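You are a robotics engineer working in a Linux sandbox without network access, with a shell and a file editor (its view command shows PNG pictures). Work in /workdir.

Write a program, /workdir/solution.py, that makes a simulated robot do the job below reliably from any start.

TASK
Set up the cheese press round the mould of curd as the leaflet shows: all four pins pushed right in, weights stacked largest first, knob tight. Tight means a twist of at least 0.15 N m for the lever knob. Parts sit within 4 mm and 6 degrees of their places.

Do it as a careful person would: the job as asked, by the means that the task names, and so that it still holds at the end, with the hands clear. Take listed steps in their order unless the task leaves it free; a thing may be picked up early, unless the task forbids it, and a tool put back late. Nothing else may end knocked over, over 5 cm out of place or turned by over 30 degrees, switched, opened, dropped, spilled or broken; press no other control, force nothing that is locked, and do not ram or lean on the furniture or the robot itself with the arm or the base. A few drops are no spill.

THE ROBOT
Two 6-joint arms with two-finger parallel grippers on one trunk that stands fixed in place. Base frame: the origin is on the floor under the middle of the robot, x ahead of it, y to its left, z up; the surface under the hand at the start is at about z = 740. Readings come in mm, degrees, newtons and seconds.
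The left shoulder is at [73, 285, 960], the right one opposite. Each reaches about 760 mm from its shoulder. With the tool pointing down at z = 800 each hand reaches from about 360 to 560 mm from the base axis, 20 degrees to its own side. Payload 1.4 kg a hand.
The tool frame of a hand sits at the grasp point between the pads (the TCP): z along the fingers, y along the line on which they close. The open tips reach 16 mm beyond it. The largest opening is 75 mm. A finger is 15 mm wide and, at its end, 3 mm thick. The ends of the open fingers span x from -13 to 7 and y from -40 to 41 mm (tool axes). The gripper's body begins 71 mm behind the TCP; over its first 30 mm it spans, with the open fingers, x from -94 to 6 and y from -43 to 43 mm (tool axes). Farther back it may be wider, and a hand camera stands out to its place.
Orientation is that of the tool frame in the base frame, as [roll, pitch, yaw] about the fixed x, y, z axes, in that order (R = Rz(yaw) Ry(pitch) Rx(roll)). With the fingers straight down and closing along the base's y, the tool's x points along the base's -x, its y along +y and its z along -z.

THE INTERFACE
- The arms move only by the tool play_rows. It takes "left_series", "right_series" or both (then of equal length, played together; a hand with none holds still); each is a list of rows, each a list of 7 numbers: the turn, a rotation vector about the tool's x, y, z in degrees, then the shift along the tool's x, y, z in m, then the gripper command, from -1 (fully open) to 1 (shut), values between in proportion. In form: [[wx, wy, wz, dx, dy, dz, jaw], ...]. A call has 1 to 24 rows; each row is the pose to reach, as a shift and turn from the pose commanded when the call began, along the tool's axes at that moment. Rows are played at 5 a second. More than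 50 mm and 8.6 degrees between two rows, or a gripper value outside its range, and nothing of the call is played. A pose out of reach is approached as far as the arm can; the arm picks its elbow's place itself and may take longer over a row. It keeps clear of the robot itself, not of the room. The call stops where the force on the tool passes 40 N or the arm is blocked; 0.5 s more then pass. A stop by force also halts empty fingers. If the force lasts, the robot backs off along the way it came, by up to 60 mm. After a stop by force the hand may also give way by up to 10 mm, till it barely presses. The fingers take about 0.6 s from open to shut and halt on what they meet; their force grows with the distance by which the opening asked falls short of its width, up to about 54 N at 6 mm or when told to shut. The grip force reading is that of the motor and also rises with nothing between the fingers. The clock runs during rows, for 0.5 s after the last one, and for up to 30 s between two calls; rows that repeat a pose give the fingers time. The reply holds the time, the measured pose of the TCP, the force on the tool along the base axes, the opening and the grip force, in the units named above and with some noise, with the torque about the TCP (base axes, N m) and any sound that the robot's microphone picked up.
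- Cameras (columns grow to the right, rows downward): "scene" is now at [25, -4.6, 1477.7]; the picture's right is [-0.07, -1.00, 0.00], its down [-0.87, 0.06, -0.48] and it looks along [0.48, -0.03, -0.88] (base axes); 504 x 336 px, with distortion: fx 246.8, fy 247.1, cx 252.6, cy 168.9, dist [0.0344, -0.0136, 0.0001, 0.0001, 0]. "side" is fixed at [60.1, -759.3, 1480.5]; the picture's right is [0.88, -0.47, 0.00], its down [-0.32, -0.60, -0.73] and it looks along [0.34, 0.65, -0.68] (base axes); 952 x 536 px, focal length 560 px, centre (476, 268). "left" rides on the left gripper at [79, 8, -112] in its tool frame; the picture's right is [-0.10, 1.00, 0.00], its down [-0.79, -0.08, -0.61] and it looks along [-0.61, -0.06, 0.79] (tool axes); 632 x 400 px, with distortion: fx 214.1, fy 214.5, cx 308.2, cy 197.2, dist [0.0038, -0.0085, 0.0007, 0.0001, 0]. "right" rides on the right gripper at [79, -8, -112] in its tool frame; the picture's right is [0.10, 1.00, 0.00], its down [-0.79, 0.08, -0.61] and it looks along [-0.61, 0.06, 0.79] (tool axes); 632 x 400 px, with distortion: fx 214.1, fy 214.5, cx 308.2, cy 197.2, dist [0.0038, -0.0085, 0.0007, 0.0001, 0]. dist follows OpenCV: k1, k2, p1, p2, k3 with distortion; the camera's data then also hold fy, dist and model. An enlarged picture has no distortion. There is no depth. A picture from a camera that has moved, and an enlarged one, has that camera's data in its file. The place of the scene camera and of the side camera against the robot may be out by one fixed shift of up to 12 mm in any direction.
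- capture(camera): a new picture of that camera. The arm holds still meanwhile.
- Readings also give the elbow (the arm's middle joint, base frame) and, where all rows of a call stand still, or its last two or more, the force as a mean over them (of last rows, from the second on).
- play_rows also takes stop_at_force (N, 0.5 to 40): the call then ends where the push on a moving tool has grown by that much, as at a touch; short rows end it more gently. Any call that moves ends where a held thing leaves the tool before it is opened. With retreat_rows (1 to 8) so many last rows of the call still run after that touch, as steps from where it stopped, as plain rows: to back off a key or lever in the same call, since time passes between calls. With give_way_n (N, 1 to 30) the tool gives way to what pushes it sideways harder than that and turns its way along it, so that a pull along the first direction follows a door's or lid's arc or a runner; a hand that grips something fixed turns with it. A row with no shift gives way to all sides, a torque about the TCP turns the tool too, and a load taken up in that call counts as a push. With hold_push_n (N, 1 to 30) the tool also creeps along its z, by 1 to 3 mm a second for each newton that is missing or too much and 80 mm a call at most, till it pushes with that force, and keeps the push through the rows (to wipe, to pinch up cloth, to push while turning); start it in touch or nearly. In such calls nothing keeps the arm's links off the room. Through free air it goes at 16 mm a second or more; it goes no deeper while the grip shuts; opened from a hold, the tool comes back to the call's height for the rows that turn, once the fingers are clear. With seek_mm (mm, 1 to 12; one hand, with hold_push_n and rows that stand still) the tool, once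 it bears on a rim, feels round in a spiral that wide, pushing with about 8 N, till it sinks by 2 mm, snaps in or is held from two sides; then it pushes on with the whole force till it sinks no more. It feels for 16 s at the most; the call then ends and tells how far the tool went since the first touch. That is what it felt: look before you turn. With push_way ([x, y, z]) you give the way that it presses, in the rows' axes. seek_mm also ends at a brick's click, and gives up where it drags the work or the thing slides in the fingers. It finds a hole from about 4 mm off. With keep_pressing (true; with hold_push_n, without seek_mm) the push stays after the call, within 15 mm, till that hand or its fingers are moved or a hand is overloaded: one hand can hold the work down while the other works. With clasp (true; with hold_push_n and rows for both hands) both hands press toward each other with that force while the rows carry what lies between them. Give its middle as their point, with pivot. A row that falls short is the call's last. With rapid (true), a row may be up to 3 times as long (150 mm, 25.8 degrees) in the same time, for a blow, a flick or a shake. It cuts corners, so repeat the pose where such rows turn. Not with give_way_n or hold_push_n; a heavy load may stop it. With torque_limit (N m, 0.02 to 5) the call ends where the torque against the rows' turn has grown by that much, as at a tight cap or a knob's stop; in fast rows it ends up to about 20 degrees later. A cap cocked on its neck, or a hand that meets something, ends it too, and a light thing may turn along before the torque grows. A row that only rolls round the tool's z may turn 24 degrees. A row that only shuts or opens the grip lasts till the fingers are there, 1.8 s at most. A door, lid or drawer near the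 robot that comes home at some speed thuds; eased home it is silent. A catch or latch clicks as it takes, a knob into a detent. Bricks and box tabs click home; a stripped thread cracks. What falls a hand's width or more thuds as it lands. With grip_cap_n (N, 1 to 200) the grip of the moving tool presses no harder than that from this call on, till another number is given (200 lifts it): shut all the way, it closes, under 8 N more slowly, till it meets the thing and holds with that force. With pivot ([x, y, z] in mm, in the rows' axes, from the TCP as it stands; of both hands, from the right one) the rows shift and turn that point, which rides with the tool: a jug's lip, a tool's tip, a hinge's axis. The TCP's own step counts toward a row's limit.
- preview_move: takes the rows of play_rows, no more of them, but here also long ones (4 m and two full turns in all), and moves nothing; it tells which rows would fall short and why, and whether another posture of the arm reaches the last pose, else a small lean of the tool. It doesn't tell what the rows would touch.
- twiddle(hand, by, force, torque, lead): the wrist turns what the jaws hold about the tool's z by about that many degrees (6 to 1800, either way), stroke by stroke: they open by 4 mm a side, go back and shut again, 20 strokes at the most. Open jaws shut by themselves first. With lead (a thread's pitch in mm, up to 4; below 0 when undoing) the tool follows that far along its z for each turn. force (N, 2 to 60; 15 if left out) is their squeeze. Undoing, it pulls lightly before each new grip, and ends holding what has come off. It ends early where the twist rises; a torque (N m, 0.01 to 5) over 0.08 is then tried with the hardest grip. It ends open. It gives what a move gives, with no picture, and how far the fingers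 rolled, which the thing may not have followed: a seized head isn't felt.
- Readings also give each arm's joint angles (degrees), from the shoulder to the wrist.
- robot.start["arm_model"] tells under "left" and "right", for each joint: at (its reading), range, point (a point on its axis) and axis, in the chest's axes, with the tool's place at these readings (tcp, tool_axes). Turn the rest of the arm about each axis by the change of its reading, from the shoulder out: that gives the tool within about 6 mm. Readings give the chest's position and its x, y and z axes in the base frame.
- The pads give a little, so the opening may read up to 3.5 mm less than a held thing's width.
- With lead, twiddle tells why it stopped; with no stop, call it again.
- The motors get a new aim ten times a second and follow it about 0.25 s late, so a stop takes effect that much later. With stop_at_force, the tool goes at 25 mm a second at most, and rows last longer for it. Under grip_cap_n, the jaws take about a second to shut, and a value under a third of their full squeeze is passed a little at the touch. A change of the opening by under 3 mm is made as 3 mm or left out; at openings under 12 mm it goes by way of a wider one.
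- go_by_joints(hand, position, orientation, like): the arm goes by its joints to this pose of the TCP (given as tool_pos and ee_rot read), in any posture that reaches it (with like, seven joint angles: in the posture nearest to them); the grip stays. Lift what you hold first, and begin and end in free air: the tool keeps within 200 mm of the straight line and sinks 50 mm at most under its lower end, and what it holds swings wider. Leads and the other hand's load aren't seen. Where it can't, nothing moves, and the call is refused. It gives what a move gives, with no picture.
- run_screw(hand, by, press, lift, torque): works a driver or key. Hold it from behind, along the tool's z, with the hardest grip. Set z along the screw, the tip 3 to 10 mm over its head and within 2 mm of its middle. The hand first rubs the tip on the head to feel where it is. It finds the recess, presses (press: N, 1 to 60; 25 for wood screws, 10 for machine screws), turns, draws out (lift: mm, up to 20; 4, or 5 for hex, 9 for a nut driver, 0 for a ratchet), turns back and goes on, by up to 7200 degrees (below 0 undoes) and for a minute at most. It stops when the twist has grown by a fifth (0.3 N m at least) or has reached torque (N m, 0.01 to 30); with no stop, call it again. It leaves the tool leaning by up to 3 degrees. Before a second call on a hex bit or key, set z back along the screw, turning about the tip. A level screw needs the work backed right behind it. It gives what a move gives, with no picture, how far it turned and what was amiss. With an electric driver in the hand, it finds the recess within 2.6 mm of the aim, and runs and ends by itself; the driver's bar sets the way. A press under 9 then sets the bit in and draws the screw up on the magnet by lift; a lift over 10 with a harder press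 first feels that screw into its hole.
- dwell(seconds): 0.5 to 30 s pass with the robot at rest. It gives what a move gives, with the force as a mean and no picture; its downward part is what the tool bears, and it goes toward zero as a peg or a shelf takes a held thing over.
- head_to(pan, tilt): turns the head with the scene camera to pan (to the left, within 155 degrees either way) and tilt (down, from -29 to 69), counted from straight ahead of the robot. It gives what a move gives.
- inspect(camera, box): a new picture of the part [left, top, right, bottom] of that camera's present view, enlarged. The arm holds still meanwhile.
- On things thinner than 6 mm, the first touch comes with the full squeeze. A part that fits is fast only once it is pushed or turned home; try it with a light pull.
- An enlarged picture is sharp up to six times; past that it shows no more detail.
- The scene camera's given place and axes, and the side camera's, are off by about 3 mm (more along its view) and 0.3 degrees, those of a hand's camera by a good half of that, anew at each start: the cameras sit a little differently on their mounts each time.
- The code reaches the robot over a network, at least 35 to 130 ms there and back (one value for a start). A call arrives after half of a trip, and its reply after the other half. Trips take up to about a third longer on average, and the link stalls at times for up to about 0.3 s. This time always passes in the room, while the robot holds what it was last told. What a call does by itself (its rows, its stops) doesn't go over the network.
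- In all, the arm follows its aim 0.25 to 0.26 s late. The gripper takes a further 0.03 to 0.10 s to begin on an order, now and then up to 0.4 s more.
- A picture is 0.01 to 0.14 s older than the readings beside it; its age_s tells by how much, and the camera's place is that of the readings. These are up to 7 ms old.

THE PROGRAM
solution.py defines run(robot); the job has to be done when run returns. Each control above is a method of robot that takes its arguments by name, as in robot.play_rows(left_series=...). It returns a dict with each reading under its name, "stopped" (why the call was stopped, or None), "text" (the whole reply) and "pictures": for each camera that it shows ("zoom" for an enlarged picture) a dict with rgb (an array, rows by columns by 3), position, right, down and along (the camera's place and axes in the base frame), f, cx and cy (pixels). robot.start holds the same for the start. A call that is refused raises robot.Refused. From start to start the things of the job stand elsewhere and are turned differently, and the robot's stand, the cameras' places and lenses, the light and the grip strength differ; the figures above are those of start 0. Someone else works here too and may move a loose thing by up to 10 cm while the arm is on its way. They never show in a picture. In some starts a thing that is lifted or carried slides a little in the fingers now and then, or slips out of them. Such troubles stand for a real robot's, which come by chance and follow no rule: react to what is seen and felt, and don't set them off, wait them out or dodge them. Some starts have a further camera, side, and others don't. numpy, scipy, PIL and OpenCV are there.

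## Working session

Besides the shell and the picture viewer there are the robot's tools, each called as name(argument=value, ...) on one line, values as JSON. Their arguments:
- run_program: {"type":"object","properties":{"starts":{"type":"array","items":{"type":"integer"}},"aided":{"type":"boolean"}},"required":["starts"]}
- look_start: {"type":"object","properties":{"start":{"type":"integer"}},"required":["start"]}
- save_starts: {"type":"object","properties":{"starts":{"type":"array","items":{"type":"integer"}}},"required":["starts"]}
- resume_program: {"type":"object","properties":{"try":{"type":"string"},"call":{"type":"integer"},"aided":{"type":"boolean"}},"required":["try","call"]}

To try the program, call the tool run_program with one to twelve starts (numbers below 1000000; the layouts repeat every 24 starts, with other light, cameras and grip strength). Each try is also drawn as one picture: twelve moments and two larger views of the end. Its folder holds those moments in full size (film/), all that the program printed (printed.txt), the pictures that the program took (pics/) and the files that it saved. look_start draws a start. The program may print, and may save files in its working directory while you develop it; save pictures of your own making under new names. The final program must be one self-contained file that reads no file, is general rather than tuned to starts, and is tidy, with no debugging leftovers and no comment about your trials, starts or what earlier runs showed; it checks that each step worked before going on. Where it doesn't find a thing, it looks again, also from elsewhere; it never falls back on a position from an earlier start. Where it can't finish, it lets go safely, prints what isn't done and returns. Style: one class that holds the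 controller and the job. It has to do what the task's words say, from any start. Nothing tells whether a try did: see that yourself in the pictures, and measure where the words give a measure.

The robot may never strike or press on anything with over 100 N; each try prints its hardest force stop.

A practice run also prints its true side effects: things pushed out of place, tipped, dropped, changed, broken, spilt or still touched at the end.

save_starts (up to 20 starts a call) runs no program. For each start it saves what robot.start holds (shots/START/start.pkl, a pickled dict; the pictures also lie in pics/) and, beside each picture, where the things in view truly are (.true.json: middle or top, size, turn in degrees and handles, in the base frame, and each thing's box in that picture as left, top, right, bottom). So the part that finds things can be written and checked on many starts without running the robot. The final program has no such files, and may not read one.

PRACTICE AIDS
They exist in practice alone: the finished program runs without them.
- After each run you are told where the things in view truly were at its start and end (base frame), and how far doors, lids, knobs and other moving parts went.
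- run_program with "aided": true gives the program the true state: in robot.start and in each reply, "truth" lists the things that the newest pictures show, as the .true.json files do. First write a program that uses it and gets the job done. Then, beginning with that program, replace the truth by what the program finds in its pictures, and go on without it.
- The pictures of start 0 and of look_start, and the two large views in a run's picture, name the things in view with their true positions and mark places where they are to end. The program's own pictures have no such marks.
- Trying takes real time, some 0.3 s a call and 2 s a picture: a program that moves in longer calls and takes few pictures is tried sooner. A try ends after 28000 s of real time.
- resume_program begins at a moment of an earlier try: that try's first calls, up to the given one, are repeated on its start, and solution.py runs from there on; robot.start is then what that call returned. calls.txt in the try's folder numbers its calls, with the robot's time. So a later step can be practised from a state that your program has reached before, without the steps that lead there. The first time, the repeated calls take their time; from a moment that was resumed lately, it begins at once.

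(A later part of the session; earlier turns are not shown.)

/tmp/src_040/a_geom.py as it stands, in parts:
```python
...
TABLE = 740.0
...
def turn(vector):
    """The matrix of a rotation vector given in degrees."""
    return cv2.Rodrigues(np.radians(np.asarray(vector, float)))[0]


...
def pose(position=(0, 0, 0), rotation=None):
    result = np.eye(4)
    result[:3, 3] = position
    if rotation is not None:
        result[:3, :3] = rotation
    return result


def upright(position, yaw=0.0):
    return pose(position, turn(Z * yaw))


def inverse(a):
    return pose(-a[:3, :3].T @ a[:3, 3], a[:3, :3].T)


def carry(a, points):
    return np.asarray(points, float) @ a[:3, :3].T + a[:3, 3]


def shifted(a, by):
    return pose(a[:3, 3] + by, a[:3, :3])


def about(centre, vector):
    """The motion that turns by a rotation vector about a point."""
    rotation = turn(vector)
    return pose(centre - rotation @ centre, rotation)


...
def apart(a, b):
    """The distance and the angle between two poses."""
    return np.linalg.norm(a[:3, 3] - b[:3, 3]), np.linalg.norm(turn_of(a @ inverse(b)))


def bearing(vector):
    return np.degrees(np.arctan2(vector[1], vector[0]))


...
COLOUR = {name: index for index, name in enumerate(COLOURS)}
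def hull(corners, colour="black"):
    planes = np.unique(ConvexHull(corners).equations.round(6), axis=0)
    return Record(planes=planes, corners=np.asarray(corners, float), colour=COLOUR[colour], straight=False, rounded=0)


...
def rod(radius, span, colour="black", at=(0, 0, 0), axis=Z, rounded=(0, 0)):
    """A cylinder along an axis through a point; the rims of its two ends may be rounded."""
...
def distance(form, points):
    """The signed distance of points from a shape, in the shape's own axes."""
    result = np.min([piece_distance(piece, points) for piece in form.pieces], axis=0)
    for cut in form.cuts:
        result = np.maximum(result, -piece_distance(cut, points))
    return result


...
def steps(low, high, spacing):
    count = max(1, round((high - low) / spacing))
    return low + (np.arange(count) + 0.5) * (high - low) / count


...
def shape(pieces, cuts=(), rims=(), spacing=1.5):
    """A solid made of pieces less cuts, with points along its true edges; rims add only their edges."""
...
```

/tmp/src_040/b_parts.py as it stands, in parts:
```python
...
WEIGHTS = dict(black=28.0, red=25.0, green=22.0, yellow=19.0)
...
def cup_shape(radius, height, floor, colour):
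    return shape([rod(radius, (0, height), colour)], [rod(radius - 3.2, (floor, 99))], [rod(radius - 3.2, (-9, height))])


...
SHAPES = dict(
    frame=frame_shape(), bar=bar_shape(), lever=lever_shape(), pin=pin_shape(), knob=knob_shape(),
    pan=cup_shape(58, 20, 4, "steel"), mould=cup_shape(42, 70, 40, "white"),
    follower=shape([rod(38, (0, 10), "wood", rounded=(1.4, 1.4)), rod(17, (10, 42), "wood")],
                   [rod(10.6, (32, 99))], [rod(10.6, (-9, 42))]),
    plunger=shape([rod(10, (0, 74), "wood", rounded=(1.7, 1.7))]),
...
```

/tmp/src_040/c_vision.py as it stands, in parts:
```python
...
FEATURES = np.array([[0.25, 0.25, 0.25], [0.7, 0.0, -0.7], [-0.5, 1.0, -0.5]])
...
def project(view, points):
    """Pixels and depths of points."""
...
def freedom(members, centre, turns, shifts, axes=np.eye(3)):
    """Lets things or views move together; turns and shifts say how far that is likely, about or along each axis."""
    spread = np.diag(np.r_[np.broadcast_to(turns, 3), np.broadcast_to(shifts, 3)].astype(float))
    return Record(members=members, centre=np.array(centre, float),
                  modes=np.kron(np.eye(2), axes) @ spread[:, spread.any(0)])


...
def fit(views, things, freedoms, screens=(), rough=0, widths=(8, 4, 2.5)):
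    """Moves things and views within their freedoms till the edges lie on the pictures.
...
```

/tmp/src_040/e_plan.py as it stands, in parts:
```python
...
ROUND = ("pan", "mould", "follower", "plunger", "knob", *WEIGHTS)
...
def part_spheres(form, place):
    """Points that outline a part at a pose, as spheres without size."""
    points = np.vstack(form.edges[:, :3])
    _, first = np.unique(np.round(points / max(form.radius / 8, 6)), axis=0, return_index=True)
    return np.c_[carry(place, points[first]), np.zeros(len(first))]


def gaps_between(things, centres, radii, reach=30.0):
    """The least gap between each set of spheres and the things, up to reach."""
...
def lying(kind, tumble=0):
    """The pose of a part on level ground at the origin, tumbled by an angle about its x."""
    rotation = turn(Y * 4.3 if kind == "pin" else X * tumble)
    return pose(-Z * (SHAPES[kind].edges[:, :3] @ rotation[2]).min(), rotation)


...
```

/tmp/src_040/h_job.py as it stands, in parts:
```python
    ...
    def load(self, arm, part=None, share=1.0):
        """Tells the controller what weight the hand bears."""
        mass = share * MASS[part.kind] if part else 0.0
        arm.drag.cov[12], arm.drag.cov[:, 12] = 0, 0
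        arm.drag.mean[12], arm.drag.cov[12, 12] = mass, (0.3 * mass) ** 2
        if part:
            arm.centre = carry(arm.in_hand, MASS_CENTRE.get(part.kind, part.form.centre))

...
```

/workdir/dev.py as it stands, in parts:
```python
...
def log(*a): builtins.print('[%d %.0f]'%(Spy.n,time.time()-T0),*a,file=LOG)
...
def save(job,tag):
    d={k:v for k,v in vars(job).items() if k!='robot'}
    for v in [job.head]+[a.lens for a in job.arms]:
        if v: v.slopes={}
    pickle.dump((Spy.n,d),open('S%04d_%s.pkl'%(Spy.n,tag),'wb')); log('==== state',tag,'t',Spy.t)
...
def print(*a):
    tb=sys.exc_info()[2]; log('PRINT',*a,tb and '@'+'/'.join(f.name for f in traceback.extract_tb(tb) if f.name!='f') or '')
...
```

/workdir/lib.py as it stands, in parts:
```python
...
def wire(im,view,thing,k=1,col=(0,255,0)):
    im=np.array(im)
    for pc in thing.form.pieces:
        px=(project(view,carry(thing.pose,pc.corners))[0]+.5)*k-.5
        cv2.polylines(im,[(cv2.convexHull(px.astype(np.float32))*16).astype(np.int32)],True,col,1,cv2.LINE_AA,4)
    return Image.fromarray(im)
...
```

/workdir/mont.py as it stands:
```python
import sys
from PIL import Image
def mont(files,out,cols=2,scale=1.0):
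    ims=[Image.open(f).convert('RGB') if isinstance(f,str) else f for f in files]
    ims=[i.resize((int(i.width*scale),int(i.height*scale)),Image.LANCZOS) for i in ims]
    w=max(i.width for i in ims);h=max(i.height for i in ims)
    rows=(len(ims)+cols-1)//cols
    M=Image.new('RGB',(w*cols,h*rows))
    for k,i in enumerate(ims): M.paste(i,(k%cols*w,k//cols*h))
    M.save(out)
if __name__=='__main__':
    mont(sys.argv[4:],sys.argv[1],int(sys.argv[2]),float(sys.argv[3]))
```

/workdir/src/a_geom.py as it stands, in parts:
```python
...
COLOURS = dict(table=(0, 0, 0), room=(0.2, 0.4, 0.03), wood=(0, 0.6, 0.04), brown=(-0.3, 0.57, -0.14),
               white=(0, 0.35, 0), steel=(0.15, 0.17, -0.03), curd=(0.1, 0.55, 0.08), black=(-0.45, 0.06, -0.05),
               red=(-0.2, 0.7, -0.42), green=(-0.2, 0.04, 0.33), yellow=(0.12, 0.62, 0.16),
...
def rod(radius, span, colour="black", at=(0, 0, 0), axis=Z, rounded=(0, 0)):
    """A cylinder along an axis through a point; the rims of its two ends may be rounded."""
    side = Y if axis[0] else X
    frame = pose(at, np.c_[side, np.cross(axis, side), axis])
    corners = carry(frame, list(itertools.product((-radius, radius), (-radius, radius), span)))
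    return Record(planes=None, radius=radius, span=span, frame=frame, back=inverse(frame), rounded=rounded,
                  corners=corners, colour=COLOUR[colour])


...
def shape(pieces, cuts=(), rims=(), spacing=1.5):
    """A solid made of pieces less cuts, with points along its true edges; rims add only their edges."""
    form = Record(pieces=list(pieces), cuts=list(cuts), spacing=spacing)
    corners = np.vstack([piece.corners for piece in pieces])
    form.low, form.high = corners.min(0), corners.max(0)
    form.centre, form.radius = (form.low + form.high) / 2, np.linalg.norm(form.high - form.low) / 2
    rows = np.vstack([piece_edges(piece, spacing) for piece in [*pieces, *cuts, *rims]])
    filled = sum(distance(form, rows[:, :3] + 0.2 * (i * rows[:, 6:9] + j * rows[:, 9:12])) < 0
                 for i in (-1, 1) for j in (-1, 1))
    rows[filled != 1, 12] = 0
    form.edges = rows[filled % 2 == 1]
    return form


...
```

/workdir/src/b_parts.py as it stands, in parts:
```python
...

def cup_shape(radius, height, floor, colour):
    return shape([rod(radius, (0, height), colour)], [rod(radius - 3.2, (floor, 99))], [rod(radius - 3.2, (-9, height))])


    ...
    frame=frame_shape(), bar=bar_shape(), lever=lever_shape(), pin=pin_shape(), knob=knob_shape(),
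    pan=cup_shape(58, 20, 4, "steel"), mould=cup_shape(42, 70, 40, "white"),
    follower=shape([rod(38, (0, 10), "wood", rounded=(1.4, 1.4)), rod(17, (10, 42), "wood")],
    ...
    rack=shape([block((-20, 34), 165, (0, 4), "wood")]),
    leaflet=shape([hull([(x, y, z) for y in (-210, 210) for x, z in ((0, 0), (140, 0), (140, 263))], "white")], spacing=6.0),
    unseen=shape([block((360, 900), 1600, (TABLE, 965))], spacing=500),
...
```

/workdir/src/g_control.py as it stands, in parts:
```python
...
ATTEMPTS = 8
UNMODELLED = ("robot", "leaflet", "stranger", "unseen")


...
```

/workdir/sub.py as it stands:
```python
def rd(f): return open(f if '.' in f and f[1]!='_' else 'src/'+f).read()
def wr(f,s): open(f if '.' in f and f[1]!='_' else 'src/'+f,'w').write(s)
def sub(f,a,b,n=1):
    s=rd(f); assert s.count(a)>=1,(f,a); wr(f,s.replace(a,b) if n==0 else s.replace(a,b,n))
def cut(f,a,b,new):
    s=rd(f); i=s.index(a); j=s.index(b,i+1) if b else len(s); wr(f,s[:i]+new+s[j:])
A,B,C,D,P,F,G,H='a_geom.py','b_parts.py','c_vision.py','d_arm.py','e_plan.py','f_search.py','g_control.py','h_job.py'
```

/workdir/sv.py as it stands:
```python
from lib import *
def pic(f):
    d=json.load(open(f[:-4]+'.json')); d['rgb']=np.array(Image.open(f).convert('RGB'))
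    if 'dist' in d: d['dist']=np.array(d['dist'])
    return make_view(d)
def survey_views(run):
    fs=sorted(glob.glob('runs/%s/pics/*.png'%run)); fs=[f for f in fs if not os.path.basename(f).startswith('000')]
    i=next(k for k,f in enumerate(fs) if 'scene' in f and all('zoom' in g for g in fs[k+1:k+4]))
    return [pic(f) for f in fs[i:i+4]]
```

```bash
cd /workdir && cat > src/f_search.py <<'E'


# ------------------------------------------------------------------------------------------ searching

WORK_AREA, CELL = np.array([(130, -830), (900, 830)]), 3.0
# How the colours show against the table's, in light and in shade: the features' means and spreads.
PALETTE = (("table", (0.01, 0, 0), (0.05, 0.028, 0.007)), ("table", (-0.22, -0.02, -0.017), (0.14, 0.055, 0.013)),
           ("wood", (0.1, 0.49, 0.035), (0.09, 0.07, 0.015)), ("wood", (-0.23, 0.69, 0.06), (0.17, 0.11, 0.03)),
           ("white steel shiny", (0.19, 0.23, -0.015), (0.15, 0.07, 0.012)),
           ("brown", (-0.23, 0.58, -0.13), (0.18, 0.08, 0.025)), ("black", (-0.52, 0.06, -0.06), (0.18, 0.045, 0.012)),
           ("red", (-0.17, 0.69, -0.43), (0.16, 0.11, 0.06)), ("green", (-0.19, 0.04, 0.34), (0.16, 0.04, 0.05)),
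           ("yellow", (0.14, 0.64, 0.19), (0.12, 0.08, 0.027)))
UNMODELLED = ("robot", "hand", "leaflet", "stranger", "unseen")  # things whose looks aren't known
LOW = 45.0  # things lower than this above the table hide nothing, and a part may lie on them


def in_view(view, points):
    pixels, depth = project(view, points)
    return (depth > 20) & (pixels > 0).all(-1) & (pixels < view.size - 1).all(-1)


def within(lines, points, margin):
    return (points[..., :2] @ lines[:, :2].T + lines[:, 2]).max(-1) < -margin


def grid(area, height=0.0, cell=CELL):
    xs, ys = np.meshgrid(*[np.arange(low, high, cell) for low, high in area.T], indexing="ij")
    return np.stack([xs, ys, 0 * xs + TABLE + height], -1)


def colour_shares(view):
    """For each colour of the palette, how likely each pixel is to show it."""
    if not hasattr(view, "shares"):
        features = np.log(cv2.GaussianBlur(view.rgb, (0, 0), 0.7) + 10) @ FEATURES.T.astype(np.float32)
        points = grid(np.array([(220, -600), (650, 700)]), 0, 6)
        columns, rows = project(view, points[in_view(view, points)])[0].astype(int).T
        samples = features[rows, columns]
        blue = samples[(samples[:, 1] < -0.1) & (samples[:, 0] > 3.4)]
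        features -= np.median(blue, 0) if len(blue) > 50 else (3.79, -0.27, 0.01)
        odds = np.array([(4 + (((features - mean) / spread) ** 2).sum(-1)) ** -3.5 / spread.prod()
                         for mean, spread in np.float32([row[1:] for row in PALETTE])])
        view.shares = odds / odds.sum(0)
    return view.shares


def covered(view, things, counts=lambda thing, piece: True, margin=1):
    """The pixels that things take up with those of their pieces that count."""
    mask = np.zeros(view.size[::-1], np.uint8)
    for thing in things:
        for piece in thing.form.pieces:
            pixels, depth = project(view, carry(thing.pose, piece.corners))
            if depth.min() > 5 and counts(thing, piece):
                cv2.fillConvexPoly(mask, cv2.convexHull(pixels.round().astype(np.int32)), 1)
    return cv2.dilate(mask, np.ones((2 * margin + 1,) * 2)) > 0


def evidence(view, form, known):
    """How much each pixel speaks for a shape being there, by its colour if no known thing accounts for that, or against."""
    plus, match = np.zeros((2, *view.size[::-1]), np.float32)
    for (names, *_), share in zip(PALETTE, colour_shares(view)):
        colours = {COLOUR[name] for name in names.split()}
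        if colours & form.colours:
            match += share
            plus += share * ~covered(view, known, lambda thing, piece: thing.kind in UNMODELLED or piece.colour in colours)
    tall = covered(view, known, lambda thing, piece: carry(thing.pose, piece.corners)[:, 2].max() > TABLE + LOW)
    return plus - (1 - match) * np.where(tall, np.float32(0.2), np.float32(1))


def plan_view(views, images, area, height=0.0):
    """Images that go with the views, laid on a level plane; later views go over earlier ones."""
    points = grid(area, height)
    result = np.zeros(points.shape[:2], np.float32)
    for view, image in zip(views, images):
        pixels, depth = project(view, points)
        pixels[depth < 20] = -9
        cv2.remap(image, pixels.astype(np.float32), None, cv2.INTER_LINEAR, result, cv2.BORDER_TRANSPARENT)
    return result


def filling(form, lie):
    """Points that fill a shape as it lies on the ground, in a few level slices."""
    rng, corners = np.random.default_rng(0), carry(lie, form.edges[:, :3])
    points = rng.uniform(corners.min(0), corners.max(0), (4000, 3))
    points[:, 2] = rng.choice(steps(0, corners[:, 2].max(), max(form.radius / 8, 5)), len(points))
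    return points[distance(form, carry(inverse(lie), points)) < 0.5][:90]


def likely_places(views, images, form, lie, yaws, table, count):
    """The poses on the table at which a shape takes in most of the evidence, with the mean of that."""
    points, spots = filling(form, lie), grid(WORK_AREA, 0, 10)
    spots = spots[np.any([in_view(view, spots) for view in views], 0) & within(table, spots, -20)][:, :2]
    if len(spots) < 4:
        return []
    pad = int(np.hypot(points[:, 0], points[:, 1]).max() / CELL) + 2
    area = np.array([spots.min(0) - pad * CELL, spots.max(0) + (pad + 1) * CELL])
    cells = grid(area)
    layers = {height: plan_view(views, images, area, height) for height in np.unique(points[:, 2])}
    cells = cells[pad:-pad, pad:-pad]
    best, turned = np.zeros((2, *cells.shape[:2]), np.float32)
    for yaw in yaws:
        offsets = (points @ turn(Z * yaw)[:2].T / CELL).round().astype(int) + pad
        score = np.zeros_like(best)
        for (i, j), height in zip(offsets, points[:, 2]):
            score += layers[height][i:i + len(best), j:j + best.shape[1]]
        turned[score > best] = yaw
        best = np.maximum(best, score)
    best *= within(table, cells, 0) / np.float32(len(points))
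    found = []
    while len(found) < count and best.max() > 0.05:
        i, j = np.unravel_index(best.argmax(), best.shape)
        found.append((best[i, j], upright(cells[i, j], turned[i, j]) @ lie))
        cv2.circle(best, (int(j), int(i)), int(min(form.radius, 45) / CELL), 0, -1)
    return found


def settle(form, place, eye, known):
    """Slides a pose along the line of sight to where the shape rests on the table or on a known thing."""
    points, sight = part_spheres(form, place)[:, :3], eye - carry(place, form.centre)
    heights = np.arange(0.0, 200.0, 1.5)
    shifts = np.outer(heights + TABLE - carry(place, form.edges[:, :3])[:, 2].min(), sight / max(sight[2], 30))
    free = gaps_between([thing for thing in known if thing.kind != "hand"], points + shifts[:, None], 0.0, 5.0) > -2.5
    rests = np.flatnonzero(free & ~np.r_[False, free[:-1]])
    k = max(rests[heights[rests] < LOW], default=min(rests, default=0))
    return shifted(place, shifts[min(k + 1, len(shifts) - 1) if k else 0])


def judge(view, image, thing, known, turns, shifts, rough=1):
    """Fits a thing to a view within the turns and shifts, and scores how well its edges and colours are borne out."""
    fit([view], [thing], [freedom([thing], carry(thing.pose, thing.form.centre), turns, shifts)], known, rough, (4, 2.5))
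    inside, near, around = [covered(view, [thing], margin=margin) for margin in (0, 2, 5)]
    match = (image[inside].sum() - np.maximum(image[around & ~near], 0).sum()) / (inside.sum() + 20)
    thing.score = thing.support * min(thing.seen / 15, 1) + 0.5 * match
    return thing


def search(views, kind, known, table, tumbles=(0,), askew=False):
    """Looks for a thing among the known ones, tumbled by the given angles; gives what it finds, the likeliest first.

    The best finds are also tried as propped on something, if they may lie askew.
    """
    form, finds = SHAPES[kind], []
    images = [evidence(view, form, known) for view in views]

    def try_out(place, turns, shifts, handicap):
        points = carry(place, list(itertools.product(*zip(form.low, form.high))))
        view, image = max(zip(views, images), key=lambda pair: (in_view(pair[0], points).sum(), pair[0].focal[0]))
        place = settle(form, place, view.pose[:3, 3], known) if askew else place
        thing = judge(view, image, Record(form=form, pose=place, handicap=handicap), known, turns, shifts)
        thing.pose = settle(form, thing.pose, view.pose[:3, 3], known) if askew else thing.pose
        thing.score -= handicap
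        finds.append(thing)

    for tumble in tumbles:
        plain = kind in ROUND and tumble % 180 == 0
        yaws = [0] if plain else range(-30, 31, 3) if kind == "leaflet" else range(0, 360, 5 if form.radius > 60 else 10)
        places = likely_places(views, images, form, lying(kind, tumble), yaws, table, 5)
        turns = 0 if plain and kind != "knob" else min(400 / form.radius, 10)
        for share, place in places:
            if share > 0.5 * places[0][0]:
                for yaw in dict(knob=(0, 30), frame=(0, 180), lever=(0, 180), pin=(0, 180)).get(kind, (0,)):
                    try_out(about(place[:3, 3], Z * yaw) @ place, (0, 0, turns), (5, 5, 0), 0.05 * (tumble != 0))
    for thing in sorted(finds, key=lambda thing: -thing.score)[:3 * askew]:
        try_out(thing.pose, (9, 9, 3), 4, thing.handicap + 0.12)
    return sorted(finds, key=lambda thing: -thing.score)


def table_top(views):
    """The lines that bound as much of the table as the pictures show."""
    blue = (plan_view(views, [colour_shares(view)[:2].sum(0) for view in views], WORK_AREA) > 0.7).astype(np.uint8)
    _, labels, stats, _ = cv2.connectedComponentsWithStats(cv2.morphologyEx(blue, cv2.MORPH_OPEN, np.ones((5, 5))))
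    large = 1 + np.flatnonzero(stats[1:, cv2.CC_STAT_AREA] > 2000)
    return ConvexHull(WORK_AREA[0] + CELL * np.argwhere(np.isin(labels, large))).equations


def strangers(views, known, table):
    """Tall obstacles over the large patches of the table that neither show its colour nor are explained."""
    points = grid(WORK_AREA)
    images = [(1 - colour_shares(view)[:2].sum(0)) * ~covered(view, known) for view in views]
    odd = (plan_view(views, images, WORK_AREA) > 0.9) & within(table, points, 10)
    count, labels = cv2.connectedComponents(cv2.morphologyEx(odd.astype(np.uint8), cv2.MORPH_OPEN, np.ones((9, 9))))
    patches = [points[labels == k] for k in range(1, count) if (labels == k).sum() * CELL ** 2 > 2500]
    rims = [cv2.boxPoints(cv2.minAreaRect(patch[:, :2].astype(np.float32))).round() for patch in patches]
    return [Record(kind="stranger", pose=pose(), form=shape(
        [hull([(*corner, z) for corner in rim for z in (TABLE, TABLE + 280)])], spacing=500)) for rim in rims]
E
python - <<'E'
from sub import *
sub(A,'''    corners = carry(frame, list(itertools.product((-radius, radius), (-radius, radius), span)))''','''    corners = carry(frame, [turn(Z * angle) @ (radius, 0, z) for angle in range(0, 360, 18) for z in span])''')
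sub(A,'''    form = Record(pieces=list(pieces), cuts=list(cuts), spacing=spacing)''','''    form = Record(pieces=list(pieces), cuts=list(cuts), spacing=spacing, colours={piece.colour for piece in pieces[:2]})''')
sub(A,'''    """A solid made of pieces less cuts, with points along its true edges; rims add only their edges."""''','''    """A solid made of pieces less cuts, with points along its true edges; rims add only their edges.

    It is searched for by the colours of its first two pieces.
    """''')
sub(A,' curd=(0.1, 0.55, 0.08),','')
sub(B,'''def cup_shape(radius, height, floor, colour):
    return shape([rod(radius, (0, height), colour)], [rod(radius - 3.2, (floor, 99))], [rod(radius - 3.2, (-9, height))])''','''def cup_shape(radius, height, floor, colour, floor_colour):
    inner = radius - 3.2
    return shape([rod(inner, (1, floor + 1), floor_colour), rod(radius, (0, height), colour)],
                 [rod(inner, (floor, 99))], [rod(inner, (-9, height))])''')
sub(B,'cup_shape(58, 20, 4, "steel")','cup_shape(58, 20, 4, "steel", "steel")')
sub(B,'cup_shape(42, 70, 40, "white")','cup_shape(42, 70, 40, "white", "wood")')
sub(G,'UNMODELLED = ("robot", "leaflet", "stranger", "unseen")\n','')
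E
cat > t39.py <<'E'
from lib import *
import time
D=pickle.load(open('svdata.pkl','rb')); a,b=int(sys.argv[1]),int(sys.argv[2])
from sv import survey_views
for d in D[a::b]:
    vs=survey_views(d['run']); t0=time.time(); known=[Record(kind='robot',form=SHAPES['robot'],pose=pose())]; table=table_top(vs); m=d['run'][9:]+':'
    T=dict(zip(d['kinds'],d['poses'])); T['full rack']=T['rack']
    for kind in ("frame", "leaflet", "lever", "bar", "full rack", "pan", "mould", "follower", *WEIGHTS, "plunger", "knob"):
        f=search(vs,kind,known,table)
        if not f: m+=' NONE-'+kind; continue
        known.append(Record(kind=kind,form=SHAPES[kind],pose=f[0].pose))
        other=[x.score for x in f if apart(x.pose,f[0].pose)[0]>25 or kind in('frame','lever') and apart(x.pose,f[0].pose)[1]>90]
        m+=' %s%3.0f/%2.0f'%(kind[:2],100*f[0].score,100*max(other+[0]))
        if kind in T:
            e,g=apart(T[kind],f[0].pose)
            if e>22 or kind in('frame','lever') and g>4: m+='!!(%.0f,%.0f)'%(e,g)
        else: m+='(%.0f,%.0f,%.0f)'%(*f[0].pose[:2,3],bearing(f[0].pose[:,0]))
    print(m,'st',[tuple(s.form.centre[:2].astype(int).tolist()) for s in strangers(vs,known,table)],'%.0fs'%(time.time()-t0),flush=True)
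E
export OMP_NUM_THREADS=1; python t39.py 0 8 > o1.txt 2>&1 & python t39.py 5 8 > o2.txt 2>&1; wait; cat o1.txt o2.txt
```

```text
25: fr125/67 le 51/47(818,435,-1) le116/77 ba123/79 fu 36/32!!(606,8) pa 35/29!!(539,10) mo 49/32!!(133,112) fo128/62 bl114/ 0 re138/ 0 gr140/ 0 ye120/ 0 pl 64/58!!(475,42) kn112/ 0 st [(271, -299), (350, 182), (760, -11), (695, 161)] 11s
49: fr111/61 le 45/42(840,460,6) le117/85 ba120/61 fu 33/ 5!!(604,12) pa 33/30!!(451,10) mo 28/24!!(531,112) fo125/34 bl120/ 0 re134/ 0 gr135/ 0 ye119/ 0 pl 64/60!!(484,42) kn104/ 0 st [(276, -308), (359, 176), (502, 215), (772, -65), (700, 152)] 9s
65: fr105/56 le 52/41(874,698,-0) le109/64 ba124/82 fu 36/34!!(555,74) pa 42/39!!(251,42) mo124/34 fo130/41 bl120/ 0 re142/ 0 gr125/ 0 ye121/ 0 pl120/35 kn 99/ 0 st [(347, -167), (590, 517), (793, 310), (800, 56)] 8s
5: fr 99/56 le 44/41(859,557,5) le104/76 ba112/73 fu 33/27!!(658,3) pa 38/37!!(438,1) mo123/48 fo117/43 bl113/ 0 re137/ 0 gr139/ 0 ye124/ 0 pl120/39 kn108/ 0 st [(374, -309), (559, 226), (785, 103), (710, 229)] 9s
104: fr107/79 le 49/44(890,565,-11) le111/66 ba119/74 fu 33/29!!(474,83) pa 47/44!!(264,22) mo120/34 fo127/40 bl108/ 0 re142/ 0 gr129/ 0 ye117/ 0 pl113/59 kn 96/24 st [(305, -99), (665, 455), (767, 115)] 9s
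31: fr 96/74 le 63/48(899,716,0) le 99/65 ba114/71 fu 42/41!!(467,87) pa 45/44!!(482,6) mo 34/27!!(621,5) fo128/43 bl116/ 0 re143/ 0 gr139/ 0 ye117/ 0 pl 51/50!!(521,168) kn105/ 0 st [(313, -30), (384, 556), (619, 529), (674, 45), (772, 323)] 11s
58: fr106/90 le 45/44(890,733,15) le108/70 ba120/80 fu 49/35!!(516,92) pa 48/42!!(194,170) mo 33/29!!(431,120) fo128/44 bl109/ 0 re139/ 0 gr140/ 0 ye115/ 0 pl 63/53!!(709,107) kn101/49 st [(331, -50), (391, 540), (563, 485), (770, 280), (709, 497)] 10s
13: fr107/63 le 47/44(876,513,-1) le115/75 ba119/74 fu 36/18!!(570,172) pa 45/38!!(538,159) mo 40/38!!(545,81) fo124/53 bl103/ 0 re140/ 0 gr135/ 0 ye118/ 0 pl111/38 kn101/ 0 st [(307, -359), (412, 279), (544, 248), (770, -263), (689, 10), (815, 7)] 11s
101: fr117/64 le 50/45(893,533,0) le115/79 ba125/73 fu 36/34!!(652,13) pa 42/41!!(424,1) mo 33/30!!(480,67) fo117/50 bl114/ 0 re138/ 0 gr142/ 0 ye121/ 0 pl 35/33!!(702,101) kn107/ 0 st [(375, 288), (376, -279), (556, 221), (784, 17), (709, 268), (844, 306)] 10s
97: fr116/63 le 47/45(839,483,-4) le115/77 ba121/74 fu 35/32!!(622,9) pa 39/36!!(550,10) mo 53/31!!(148,112) fo127/33 bl124/ 0 re137/ 0 gr138/ 0 ye117/ 0 pl 62/58!!(476,42) kn117/ 0 st [(278, -298), (361, 185), (779, 0), (710, 154)] 11s
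```

```bash
cd /workdir && cat > t37.py <<'E'
from sv import *
CC=np.array([(60,90,200),(40,60,130),(230,160,60),(200,130,40),(255,255,255),(120,50,20),(0,0,0),(255,0,0),(0,200,0),(255,255,0)],float)
def cm(v): return np.tensordot(colour_shares(v),CC,(0,0)).astype(np.uint8)
if __name__=='__main__':
  ims=[]
  for r in('041_start97','041_start104'):
    vs=survey_views(r); v=vs[0]; t=table_top(vs); g=grid(WORK_AREA,0,4); g=g[within(t,g,0)&~within(t,g,5)]; px=project(v,g)[0].astype(int).clip(0,v.size-1)
    c=cm(v); c[px[:,1],px[:,0]]=(255,0,255); ims.append(np.hstack([v.rgb.astype(np.uint8),c]))
  Image.fromarray(np.vstack(ims)).resize((1512,1008)).save('v/a.png')
E
python t37.py
```

```text
(no output)
```

View /workdir/v/a.png

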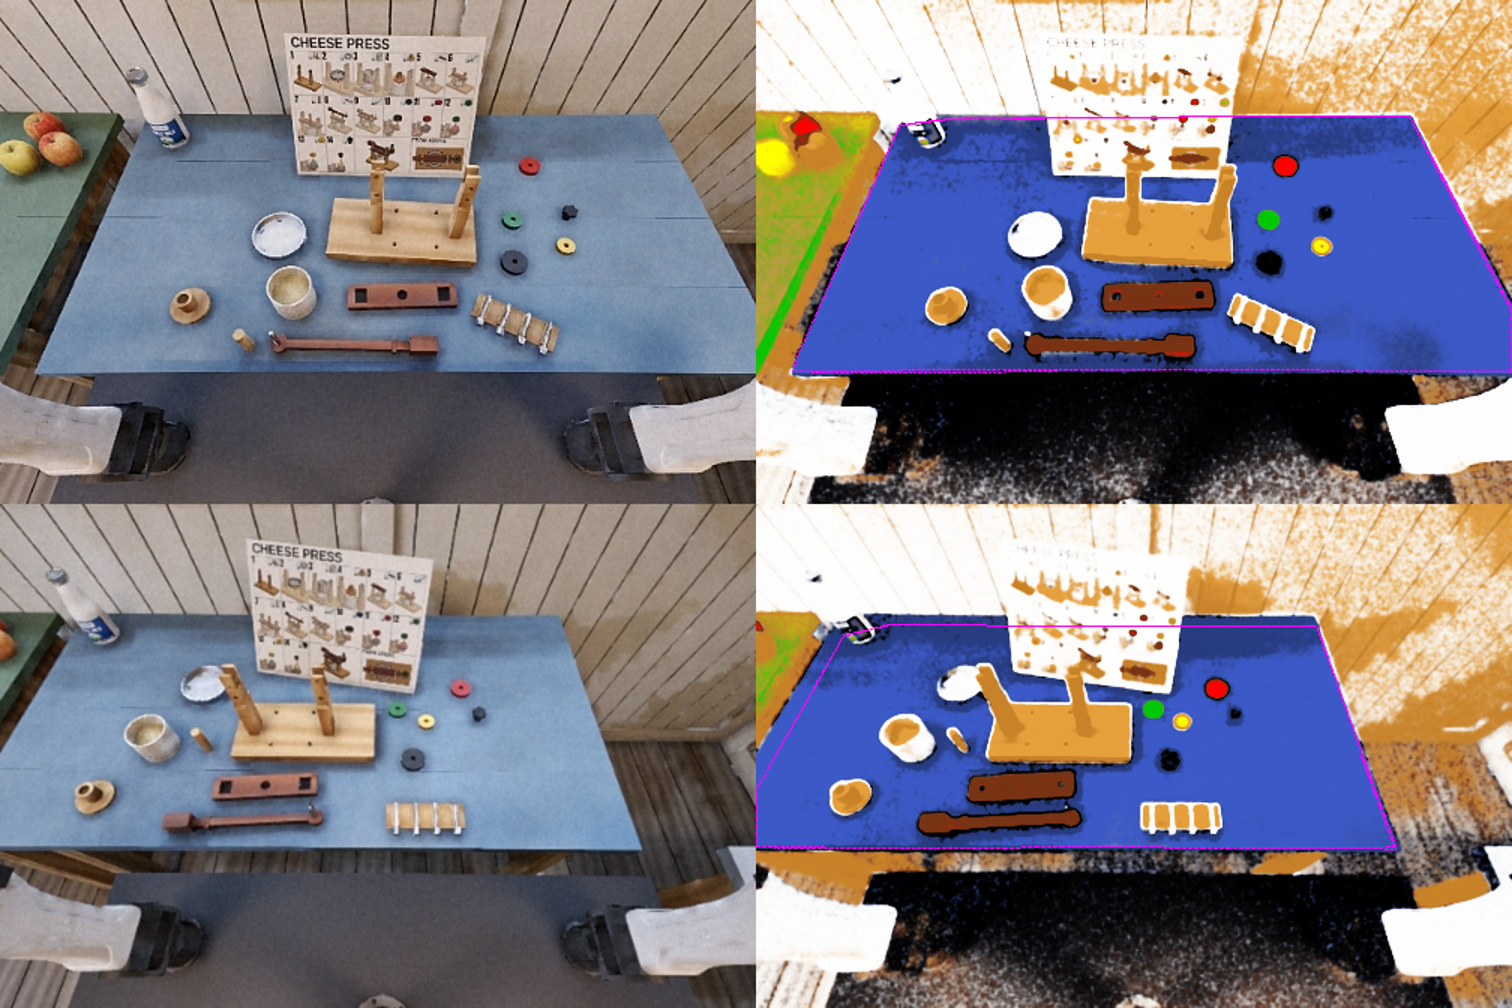

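```bash
cd /workdir && python - <<'E'
from sub import *
sub(F,'def evidence(view, form, known):','def evidence(view, form, known, table):')
sub(F,'''    return plus - (1 - match) * np.where(tall, np.float32(0.2), np.float32(1))
''','''    points, top = grid(WORK_AREA, 0, 6), np.zeros_like(plus)
    pixels = project(view, points[in_view(view, points) & within(table, points, 0)])[0].round().astype(np.int32)
    if len(pixels):
        cv2.fillConvexPoly(top, cv2.convexHull(pixels), 1)
    return top * (plus - (1 - match) * np.where(tall, np.float32(0.2), np.float32(1)))
''')
sub(F,'evidence(view, form, known) for','evidence(view, form, known, table) for')
E
export OMP_NUM_THREADS=1; python t39.py 0 2 > o1.txt 2>&1 & python t39.py 1 2 > o2.txt 2>&1; wait; cat o1.txt o2.txt
```

```text
25: fr125/67 le 13/13(590,-19,-3) le116/77 ba123/79 fu106/32 pa106/ 0 mo130/24 fo128/ 0 bl114/ 0 re138/ 0 gr140/ 0 ye120/ 0 pl118/ 0 kn112/ 0 st [] 12s
27: fr105/56 le 15/11(721,-94,23) le106/79 ba117/80 fu101/18 pa 86/ 0 mo126/ 9 fo123/ 0 bl126/ 0 re141/ 0 gr138/ 0 ye112/ 0 pl117/ 0 kn115/ 0 st [] 8s
30: fr115/63 le 13/13(714,-153,15) le119/76 ba122/71 fu104/51 pa 98/40 mo129/25 fo124/ 0 bl126/ 0 re141/ 0 gr139/ 0 ye116/ 0 pl118/ 0 kn115/ 0 st [(749, 99)] 9s
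32: fr119/86 le 26/ 8(692,111,-4) le120/73 ba126/80 fu115/40 pa 89/ 0 mo121/ 9 fo130/ 9 bl122/ 0 re143/ 0 gr138/ 0 ye120/ 0 pl120/ 0 kn107/ 0 st [] 10s
49: fr111/61 le 19/13(654,-35,11) le117/85 ba120/61 fu102/30 pa 98/ 0 mo118/21 fo125/ 0 bl120/ 0 re134/ 0 gr135/ 0 ye119/ 0 pl114/ 0 kn104/ 0 st [] 12s
51: fr112/60 le 15/11(710,-94,20) le108/73 ba123/81 fu109/61 pa 85/ 0 mo125/10 fo126/ 0 bl122/ 0 re142/ 0 gr131/ 0 ye121/ 0 pl117/ 0 kn114/ 0 st [] 11s
55: fr110/90 le 14/13(706,194,-18) le102/65 ba125/81 fu113/45 pa 69/31 mo123/47 fo133/14 bl124/ 0 re144/ 0 gr141/ 0 ye115/ 0 pl117/19 kn119/ 0 st [(672, 160), (755, 385)] 8s
61: fr115/62 le 12/11(638,-72,14) le115/75 ba121/71 fu 98/35 pa 99/34 mo126/41 fo123/ 0 bl 89/ 0 re140/ 0 gr134/ 0 ye109/ 0 pl112/ 1 kn108/ 0 st [(823, -324)] 10s
65: fr105/56 le  7/ 5(630,176,1) le109/64 ba124/82 fu100/60 pa 83/ 0 mo124/16 fo130/ 0 bl120/ 0 re142/ 0 gr 92/ 0 ye121/ 0 pl120/ 0 kn 99/ 0 st [] 8s
0: fr111/63 le 38/12(648,-67,-10) le110/74 ba119/73 fu103/17 pa 97/ 0 mo122/20 fo123/ 0 bl103/ 0 re141/ 0 gr131/ 0 ye121/ 0 pl110/ 0 kn111/ 0 st [] 8s
12: fr110/61 le 14/13(660,-215,30) le103/70 ba117/71 fu103/51 pa 99/ 0 mo119/39 fo129/45 bl122/ 0 re144/ 0 gr142/ 0 ye123/ 0 pl124/24 kn113/ 0 st [(716, -356)] 9s
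2: fr102/57 le 18/13(695,-131,19) le108/76 ba120/71 fu 96/22 pa 93/ 0 mo123/22 fo122/ 0 bl114/ 0 re138/ 0 gr139/ 0 ye113/ 0 pl111/ 0 kn103/ 0 st [] 8s
5: fr 99/56 le 36/15(682,93,-1) le104/76 ba112/73 fu 94/54 pa 97/ 0 mo123/38 fo117/ 0 bl113/ 0 re137/ 0 gr139/ 0 ye124/ 0 pl120/ 0 kn108/28 st [] 8s
8: fr110/80 le 39/18(682,118,-8) le110/72 ba115/81 fu108/56 pa 76/ 0 mo124/35 fo122/ 0 bl106/ 0 re140/ 0 gr138/ 0 ye102/ 0 pl108/ 0 kn 92/ 0 st [] 7s
100: fr106/61 le 19/13(657,-75,8) le118/81 ba126/74 fu111/62 pa 99/ 0 mo125/17 fo125/ 0 bl125/ 0 re140/ 0 gr133/ 0 ye113/ 0 pl119/ 0 kn108/ 0 st [] 8s
102: fr108/57 le 16/12(696,-110,18) le105/75 ba116/70 fu100/27 pa 84/ 0 mo123/24 fo124/ 0 bl115/ 0 re143/ 0 gr139/ 0 ye103/ 0 pl117/ 0 kn105/ 0 st [] 8s
104: fr107/79 le 34/11(673,112,-6) le111/66 ba119/74 fu108/57 pa 76/ 0 mo120/41 fo127/ 0 bl108/ 0 re142/ 0 gr129/ 0 ye117/ 0 pl113/ 0 kn 96/ 0 st [] 8s
106: fr105/81 le 19/17(644,370,-21) le 99/66 ba102/63 fu102/45 pa 71/38 mo117/27 fo129/ 0 bl121/ 0 re135/ 0 gr135/ 0 ye119/ 0 pl120/ 0 kn113/24 st [(802, 122)] 8s
96: fr112/62 le 26/16(630,-66,-3) le109/77 ba126/75 fu107/61 pa 87/ 0 mo124/22 fo123/ 0 bl122/ 0 re137/ 0 gr142/ 0 ye122/ 0 pl114/ 0 kn115/ 0 st [] 8s
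98: fr108/66 le 12/ 7(708,-154,31) le102/74 ba119/78 fu100/53 pa100/ 0 mo122/32 fo129/38 bl121/ 0 re142/ 0 gr141/ 0 ye122/ 0 pl122/ 5 kn110/ 0 st [(760, -285)] 8s
26: fr114/91 le 19/13(701,-156,19) le116/78 ba126/78 fu103/22 pa109/ 0 mo126/29 fo126/ 0 bl104/ 0 re140/ 0 gr138/ 0 ye112/ 0 pl113/ 0 kn113/ 0 st [] 10s
28: fr113/61 le 19/13(691,-25,2) le122/82 ba130/75 fu106/57 pa108/ 0 mo129/43 fo128/30 bl127/ 0 re142/ 0 gr142/ 0 ye120/ 0 pl120/40 kn112/ 0 st [(797, -279)] 8s
31: fr 96/74 le 28/26(640,196,-7) le 99/65 ba114/71 fu 99/44 pa 68/15 mo102/48 fo128/ 0 bl116/ 0 re143/ 0 gr139/ 0 ye117/ 0 pl115/ 0 kn105/ 0 st [] 8s
34: fr101/85 le 24/20(652,364,-21) le104/67 ba115/77 fu108/46 pa 73/42 mo112/12 fo124/ 0 bl110/ 0 re140/ 0 gr137/ 0 ye110/ 0 pl115/ 0 kn103/ 0 st [(809, 116)] 8s
50: fr103/62 le 14/13(705,-154,31) le104/72 ba118/74 fu 98/48 pa105/ 0 mo118/31 fo127/30 bl116/ 0 re141/ 0 gr139/ 0 ye121/ 0 pl115/ 0 kn107/ 0 st [(760, -288)] 9s
53: fr108/64 le 16/10(660,76,9) le110/77 ba121/74 fu103/22 pa 97/ 0 mo119/18 fo120/ 0 bl112/ 0 re140/ 0 gr140/ 0 ye123/ 0 pl122/ 0 kn110/ 0 st [] 11s
58: fr106/90 le 21/19(652,352,-21) le108/70 ba120/80 fu107/45 pa 70/44 mo118/33 fo128/ 0 bl109/ 0 re139/ 0 gr140/ 0 ye115/ 0 pl118/ 0 kn101/ 0 st [] 8s
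63: fr105/58 le 20/17(700,-134,15) le114/78 ba124/72 fu103/26 pa 89/ 0 mo123/22 fo123/ 0 bl109/ 0 re139/ 0 gr136/ 0 ye115/ 0 pl113/ 0 kn105/ 0 st [] 8s
71: fr117/77 le 16/16(638,250,11) le108/66 ba104/69 fu111/43 pa 87/ 0 mo117/31 fo127/ 0 bl124/ 0 re123/ 0 gr125/ 0 ye117/ 0 pl121/ 0 kn110/ 0 st [] 8s
11: fr122/66 le 17/15(624,142,6) le113/68 ba127/80 fu114/30 pa101/ 0 mo127/35 fo132/40 bl114/ 0 re144/ 0 gr142/ 0 ye121/ 0 pl117/ 0 kn117/ 0 st [] 10s
13: fr107/63 le 27/13(634,-99,6) le115/75 ba119/74 fu102/34 pa 85/ 0 mo125/27 fo124/ 0 bl103/ 0 re140/ 0 gr135/ 0 ye118/ 0 pl111/ 0 kn101/ 0 st [] 9s
4: fr109/59 le 13/12(699,-79,21) le118/79 ba119/72 fu103/49 pa 89/ 0 mo123/38 fo123/ 0 bl121/ 0 re140/ 0 gr139/ 0 ye115/ 0 pl114/ 0 kn108/ 0 st [(737, -264)] 8s
7: fr 95/79 le 25/18(689,195,-15) le 96/63 ba112/79 fu 99/47 pa 76/37 mo110/49 fo123/ 0 bl114/ 0 re140/ 0 gr136/ 0 ye106/ 0 pl108/ 0 kn110/35 st [(709, 355)] 9s
9: fr 95/61 le 14/12(716,-44,8) le102/72 ba118/80 fu 95/56 pa 86/ 0 mo117/45 fo128/40 bl114/ 0 re140/ 0 gr136/ 0 ye120/ 0 pl119/22 kn108/ 0 st [(669, -14), (767, -231)] 9s
101: fr117/64 le 16/14(660,74,11) le115/79 ba125/73 fu105/25 pa 98/ 0 mo123/33 fo117/ 0 bl114/ 0 re138/ 0 gr142/ 0 ye121/ 0 pl120/ 0 kn107/ 0 st [] 8s
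103: fr105/86 le 21/14(683,192,-13) le107/68 ba122/72 fu115/43 pa 67/33 mo114/48 fo131/13 bl126/ 0 re143/ 0 gr136/ 0 ye120/ 0 pl109/ 0 kn113/ 0 st [] 8s
105: fr111/63 le 17/15(629,-72,19) le111/71 ba125/82 fu108/17 pa105/ 0 mo129/11 fo128/ 0 bl116/ 0 re142/ 0 gr141/ 0 ye119/ 0 pl117/ 0 kn108/ 0 st [] 8s
107: fr115/65 le 15/13(629,130,11) le109/65 ba122/80 fu113/33 pa 98/ 0 mo126/34 fo129/ 0 bl116/ 0 re134/ 0 gr132/ 0 ye123/ 0 pl115/ 0 kn112/ 0 st [] 8s
97: fr116/63 le 14/13(720,-68,30) le115/77 ba121/74 fu101/58 pa101/ 0 mo129/55 fo127/34 bl124/ 0 re137/ 0 gr138/ 0 ye117/ 0 pl116/35 kn117/ 0 st [(710, -162)] 9s
99: fr112/59 le 14/ 9(720,-123,29) le113/74 ba125/79 fu108/14 pa 93/39 mo124/34 fo120/ 0 bl118/ 0 re139/ 0 gr138/ 0 ye115/ 0 pl113/ 0 kn109/ 0 st [(758, -242)] 8s
```

```bash
cd /workdir && python - <<'E'
from sub import *
sub(B,'((0, 0), (140, 0), (140, 263))], "white")], spacing=6.0)','((0, 0), (8, 0), (140, 263), (148, 263))], "white")],\n                  spacing=6.0)')
sub(F,'max(form.radius / 8, 5))','np.clip(form.radius / 8, 5, 16))')
sub(F,'(0, 0, turns), (5, 5, 0), 0.05','(0, 0, turns), (shift, shift, 0), 0.05')
sub(F,'''        turns = 0 if plain and kind != "knob" else min(400 / form.radius, 10)
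''','''        turns, shift = 0 if plain and kind != "knob" else np.clip(400 / form.radius, 3, 10), max(form.radius / 25, 5)
''')
E
export OMP_NUM_THREADS=1; python t39.py 0 4 > o1.txt 2>&1 & python t39.py 1 4 > o2.txt 2>&1; wait; cat o1.txt o2.txt | sed 's/ fo1.* st / st /'
```

```text
25: fr125/90 le 40/13(664,-10,-2) le117/76 ba123/79 fu106/32 pa106/ 0 mo130/24 st [] 12s
30: fr118/86 le 40/12(702,-94,4) le120/76 ba122/71 fu104/61 pa 98/ 0 mo129/25 st [] 11s
49: fr111/86 le 37/17(670,-17,-1) le117/85 ba120/61 fu102/30 pa 98/ 0 mo118/21 st [] 10s
55: fr107/85 le 18/14(663,184,-4) le102/63 ba125/81 fu113/45 pa 70/ 0 mo123/49 st [] 9s
65: fr114/84 le 15/14(718,189,13) le109/69 ba124/82 fu100/60 pa 83/ 0 mo124/16 st [] 11s
12: fr102/61 le 10/10(733,-5,-36) le102/70 ba117/71 fu103/51 pa 99/ 0 mo119/58 st [(694, -14), (776, -337)] 10s
5: fr101/59 le 17/13(683,66,13) le105/76 ba112/73 fu 94/54 pa 97/ 0 mo123/38 st [] 12s
100: fr105/62 le 12/12(660,-120,28) le119/81 ba126/74 fu111/62 pa 99/ 0 mo125/17 st [] 9s
104: fr116/80 le 33/14(690,110,-5) le112/67 ba119/74 fu108/57 pa 76/27 mo120/41 st [] 9s
96: fr111/63 le 32/14(664,-73,-5) le109/78 ba126/75 fu107/61 pa 87/ 0 mo124/22 st [] 10s
26: fr115/61 le 32/14(721,-121,8) le116/78 ba126/78 fu103/18 pa109/33 mo126/29 st [] 12s
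31: fr105/84 le 29/14(667,190,-7) le 99/64 ba114/71 fu 99/44 pa 68/23 mo102/48 st [] 10s
50: fr103/84 le 11/ 7(717,-124,20) le103/72 ba118/74 fu 98/52 pa105/ 0 mo118/31 st [(749, -282)] 9s
58: fr107/90 le 29/24(664,314,-3) le108/69 ba120/80 fu107/33 pa 69/51 mo118/33 st [] 9s
71: fr118/79 le 31/16(659,269,0) le108/66 ba104/69 fu111/43 pa 87/ 0 mo117/31 st [] 11s
13: fr107/76 le 36/24(655,-86,-3) le114/75 ba119/74 fu102/34 pa 85/ 0 mo125/27 st [] 12s
7: fr 96/78 le 32/15(653,193,-10) le 93/63 ba112/79 fu 99/47 pa 76/19 mo110/49 st [] 9s
101: fr117/65 le 21/12(674,67,13) le115/79 ba125/73 fu105/25 pa 98/ 0 mo123/33 st [] 10s
105: fr112/82 le 21/15(642,-75,20) le111/71 ba125/82 fu108/53 pa105/ 0 mo129/11 st [(677, -236)] 9s
97: fr116/89 le 30/16(692,-24,4) le114/78 ba121/74 fu101/30 pa101/ 0 mo129/25 st [] 10s
```

```bash
cd /workdir && python - <<'E'
from sub import *
sub(B,'''shape([hull([(x, y, z) for y in (-210, 210) for x, z in ((0, 0), (8, 0), (140, 263), (148, 263))], "white")],
                  spacing=6.0)''','''shape([hull([(x + back, y, z) for y in (-210, 210) for x, z in ((0, 0), (140, 263)) for back in span], colour)
                   for span, colour in (((0, 4), "white"), ((4, 8), "wood"))], spacing=6.0)''')
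E
cat > t40.py <<'E'
from sv import *
ims=[]
for r in ('040_start12','041_start100','041_start105','040_start5','039_start65','039_start50'):
    vs=survey_views(r); known=[Record(kind='robot',form=SHAPES['robot'],pose=pose())]; table=table_top(vs)
    known.append(Record(kind='frame',form=SHAPES['frame'],pose=search(vs,'frame',known,table)[0].pose))
    form=SHAPES['leaflet']; E=[evidence(v,form,known,table) for v in vs]
    pl=likely_places(vs,E,form,pose(),range(-30,31,3),table,3); f=search(vs,'leaflet',known,table)
    print(len(filling(form,pose())),[(round(float(s),2),p[:2,3].round().tolist(),round(bearing(p[:,0]))) for s,p in pl],[(round(float(t.score),2),round(float(t.support),2),t.pose[:2,3].round().tolist(),round(bearing(t.pose[:,0]))) for t in f[:3]])
    im=wire(vs[0].rgb.astype(np.uint8),vs[0],Record(form=form,pose=pl[0][1])); im=wire(im,vs[0],f[0],col=(255,0,0)); ims.append(np.array(im)[:200])
Image.fromarray(np.vstack([np.hstack(ims[:3]),np.hstack(ims[3:])])).save('v/a.png')
E
OMP_NUM_THREADS=1 python t40.py
```

```text
90 [(0.45, [668.0, -245.0], 27), (0.43, [650.0, -203.0], 27), (0.4, [662.0, -146.0], 3)] [(0.38, 0.22, [669.0, -174.0], 4), (0.3, 0.15, [649.0, -190.0], 21), (0.27, 0.13, [584.0, -210.0], 26)]
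90 [(0.45, [679.0, -131.0], 30), (0.43, [679.0, -68.0], 3), (0.37, [724.0, -92.0], 30)] [(0.35, 0.2, [693.0, -67.0], 2), (0.23, 0.11, [611.0, -108.0], 28), (0.22, 0.09, [650.0, -112.0], 27)]
90 [(0.55, [632.0, -78.0], 27), (0.51, [587.0, -96.0], 27), (0.5, [623.0, -126.0], 30)] [(0.37, 0.19, [634.0, -70.0], 17), (0.34, 0.15, [579.0, -99.0], 26), (0.3, 0.13, [647.0, -96.0], 19)]
90 [(0.48, [664.0, 33.0], 24), (0.42, [676.0, 108.0], -3), (0.42, [547.0, 105.0], -24)] [(0.36, 0.21, [683.0, 94.0], -1), (0.35, 0.19, [683.0, 88.0], 0), (0.26, 0.15, [572.0, 127.0], -23)]
90 [(0.39, [709.0, 176.0], 12), (0.34, [541.0, 254.0], -30), (0.33, [694.0, 254.0], -6)] [(0.39, 0.24, [706.0, 196.0], 3), (0.38, 0.24, [704.0, 196.0], 4), (0.36, 0.22, [704.0, 199.0], 3)]
90 [(0.43, [694.0, -127.0], 30), (0.37, [697.0, -172.0], 30), (0.36, [616.0, -136.0], 30)] [(0.35, 0.21, [712.0, -115.0], 2), (0.29, 0.17, [726.0, -116.0], 10), (0.22, 0.11, [617.0, -123.0], 25)]
```

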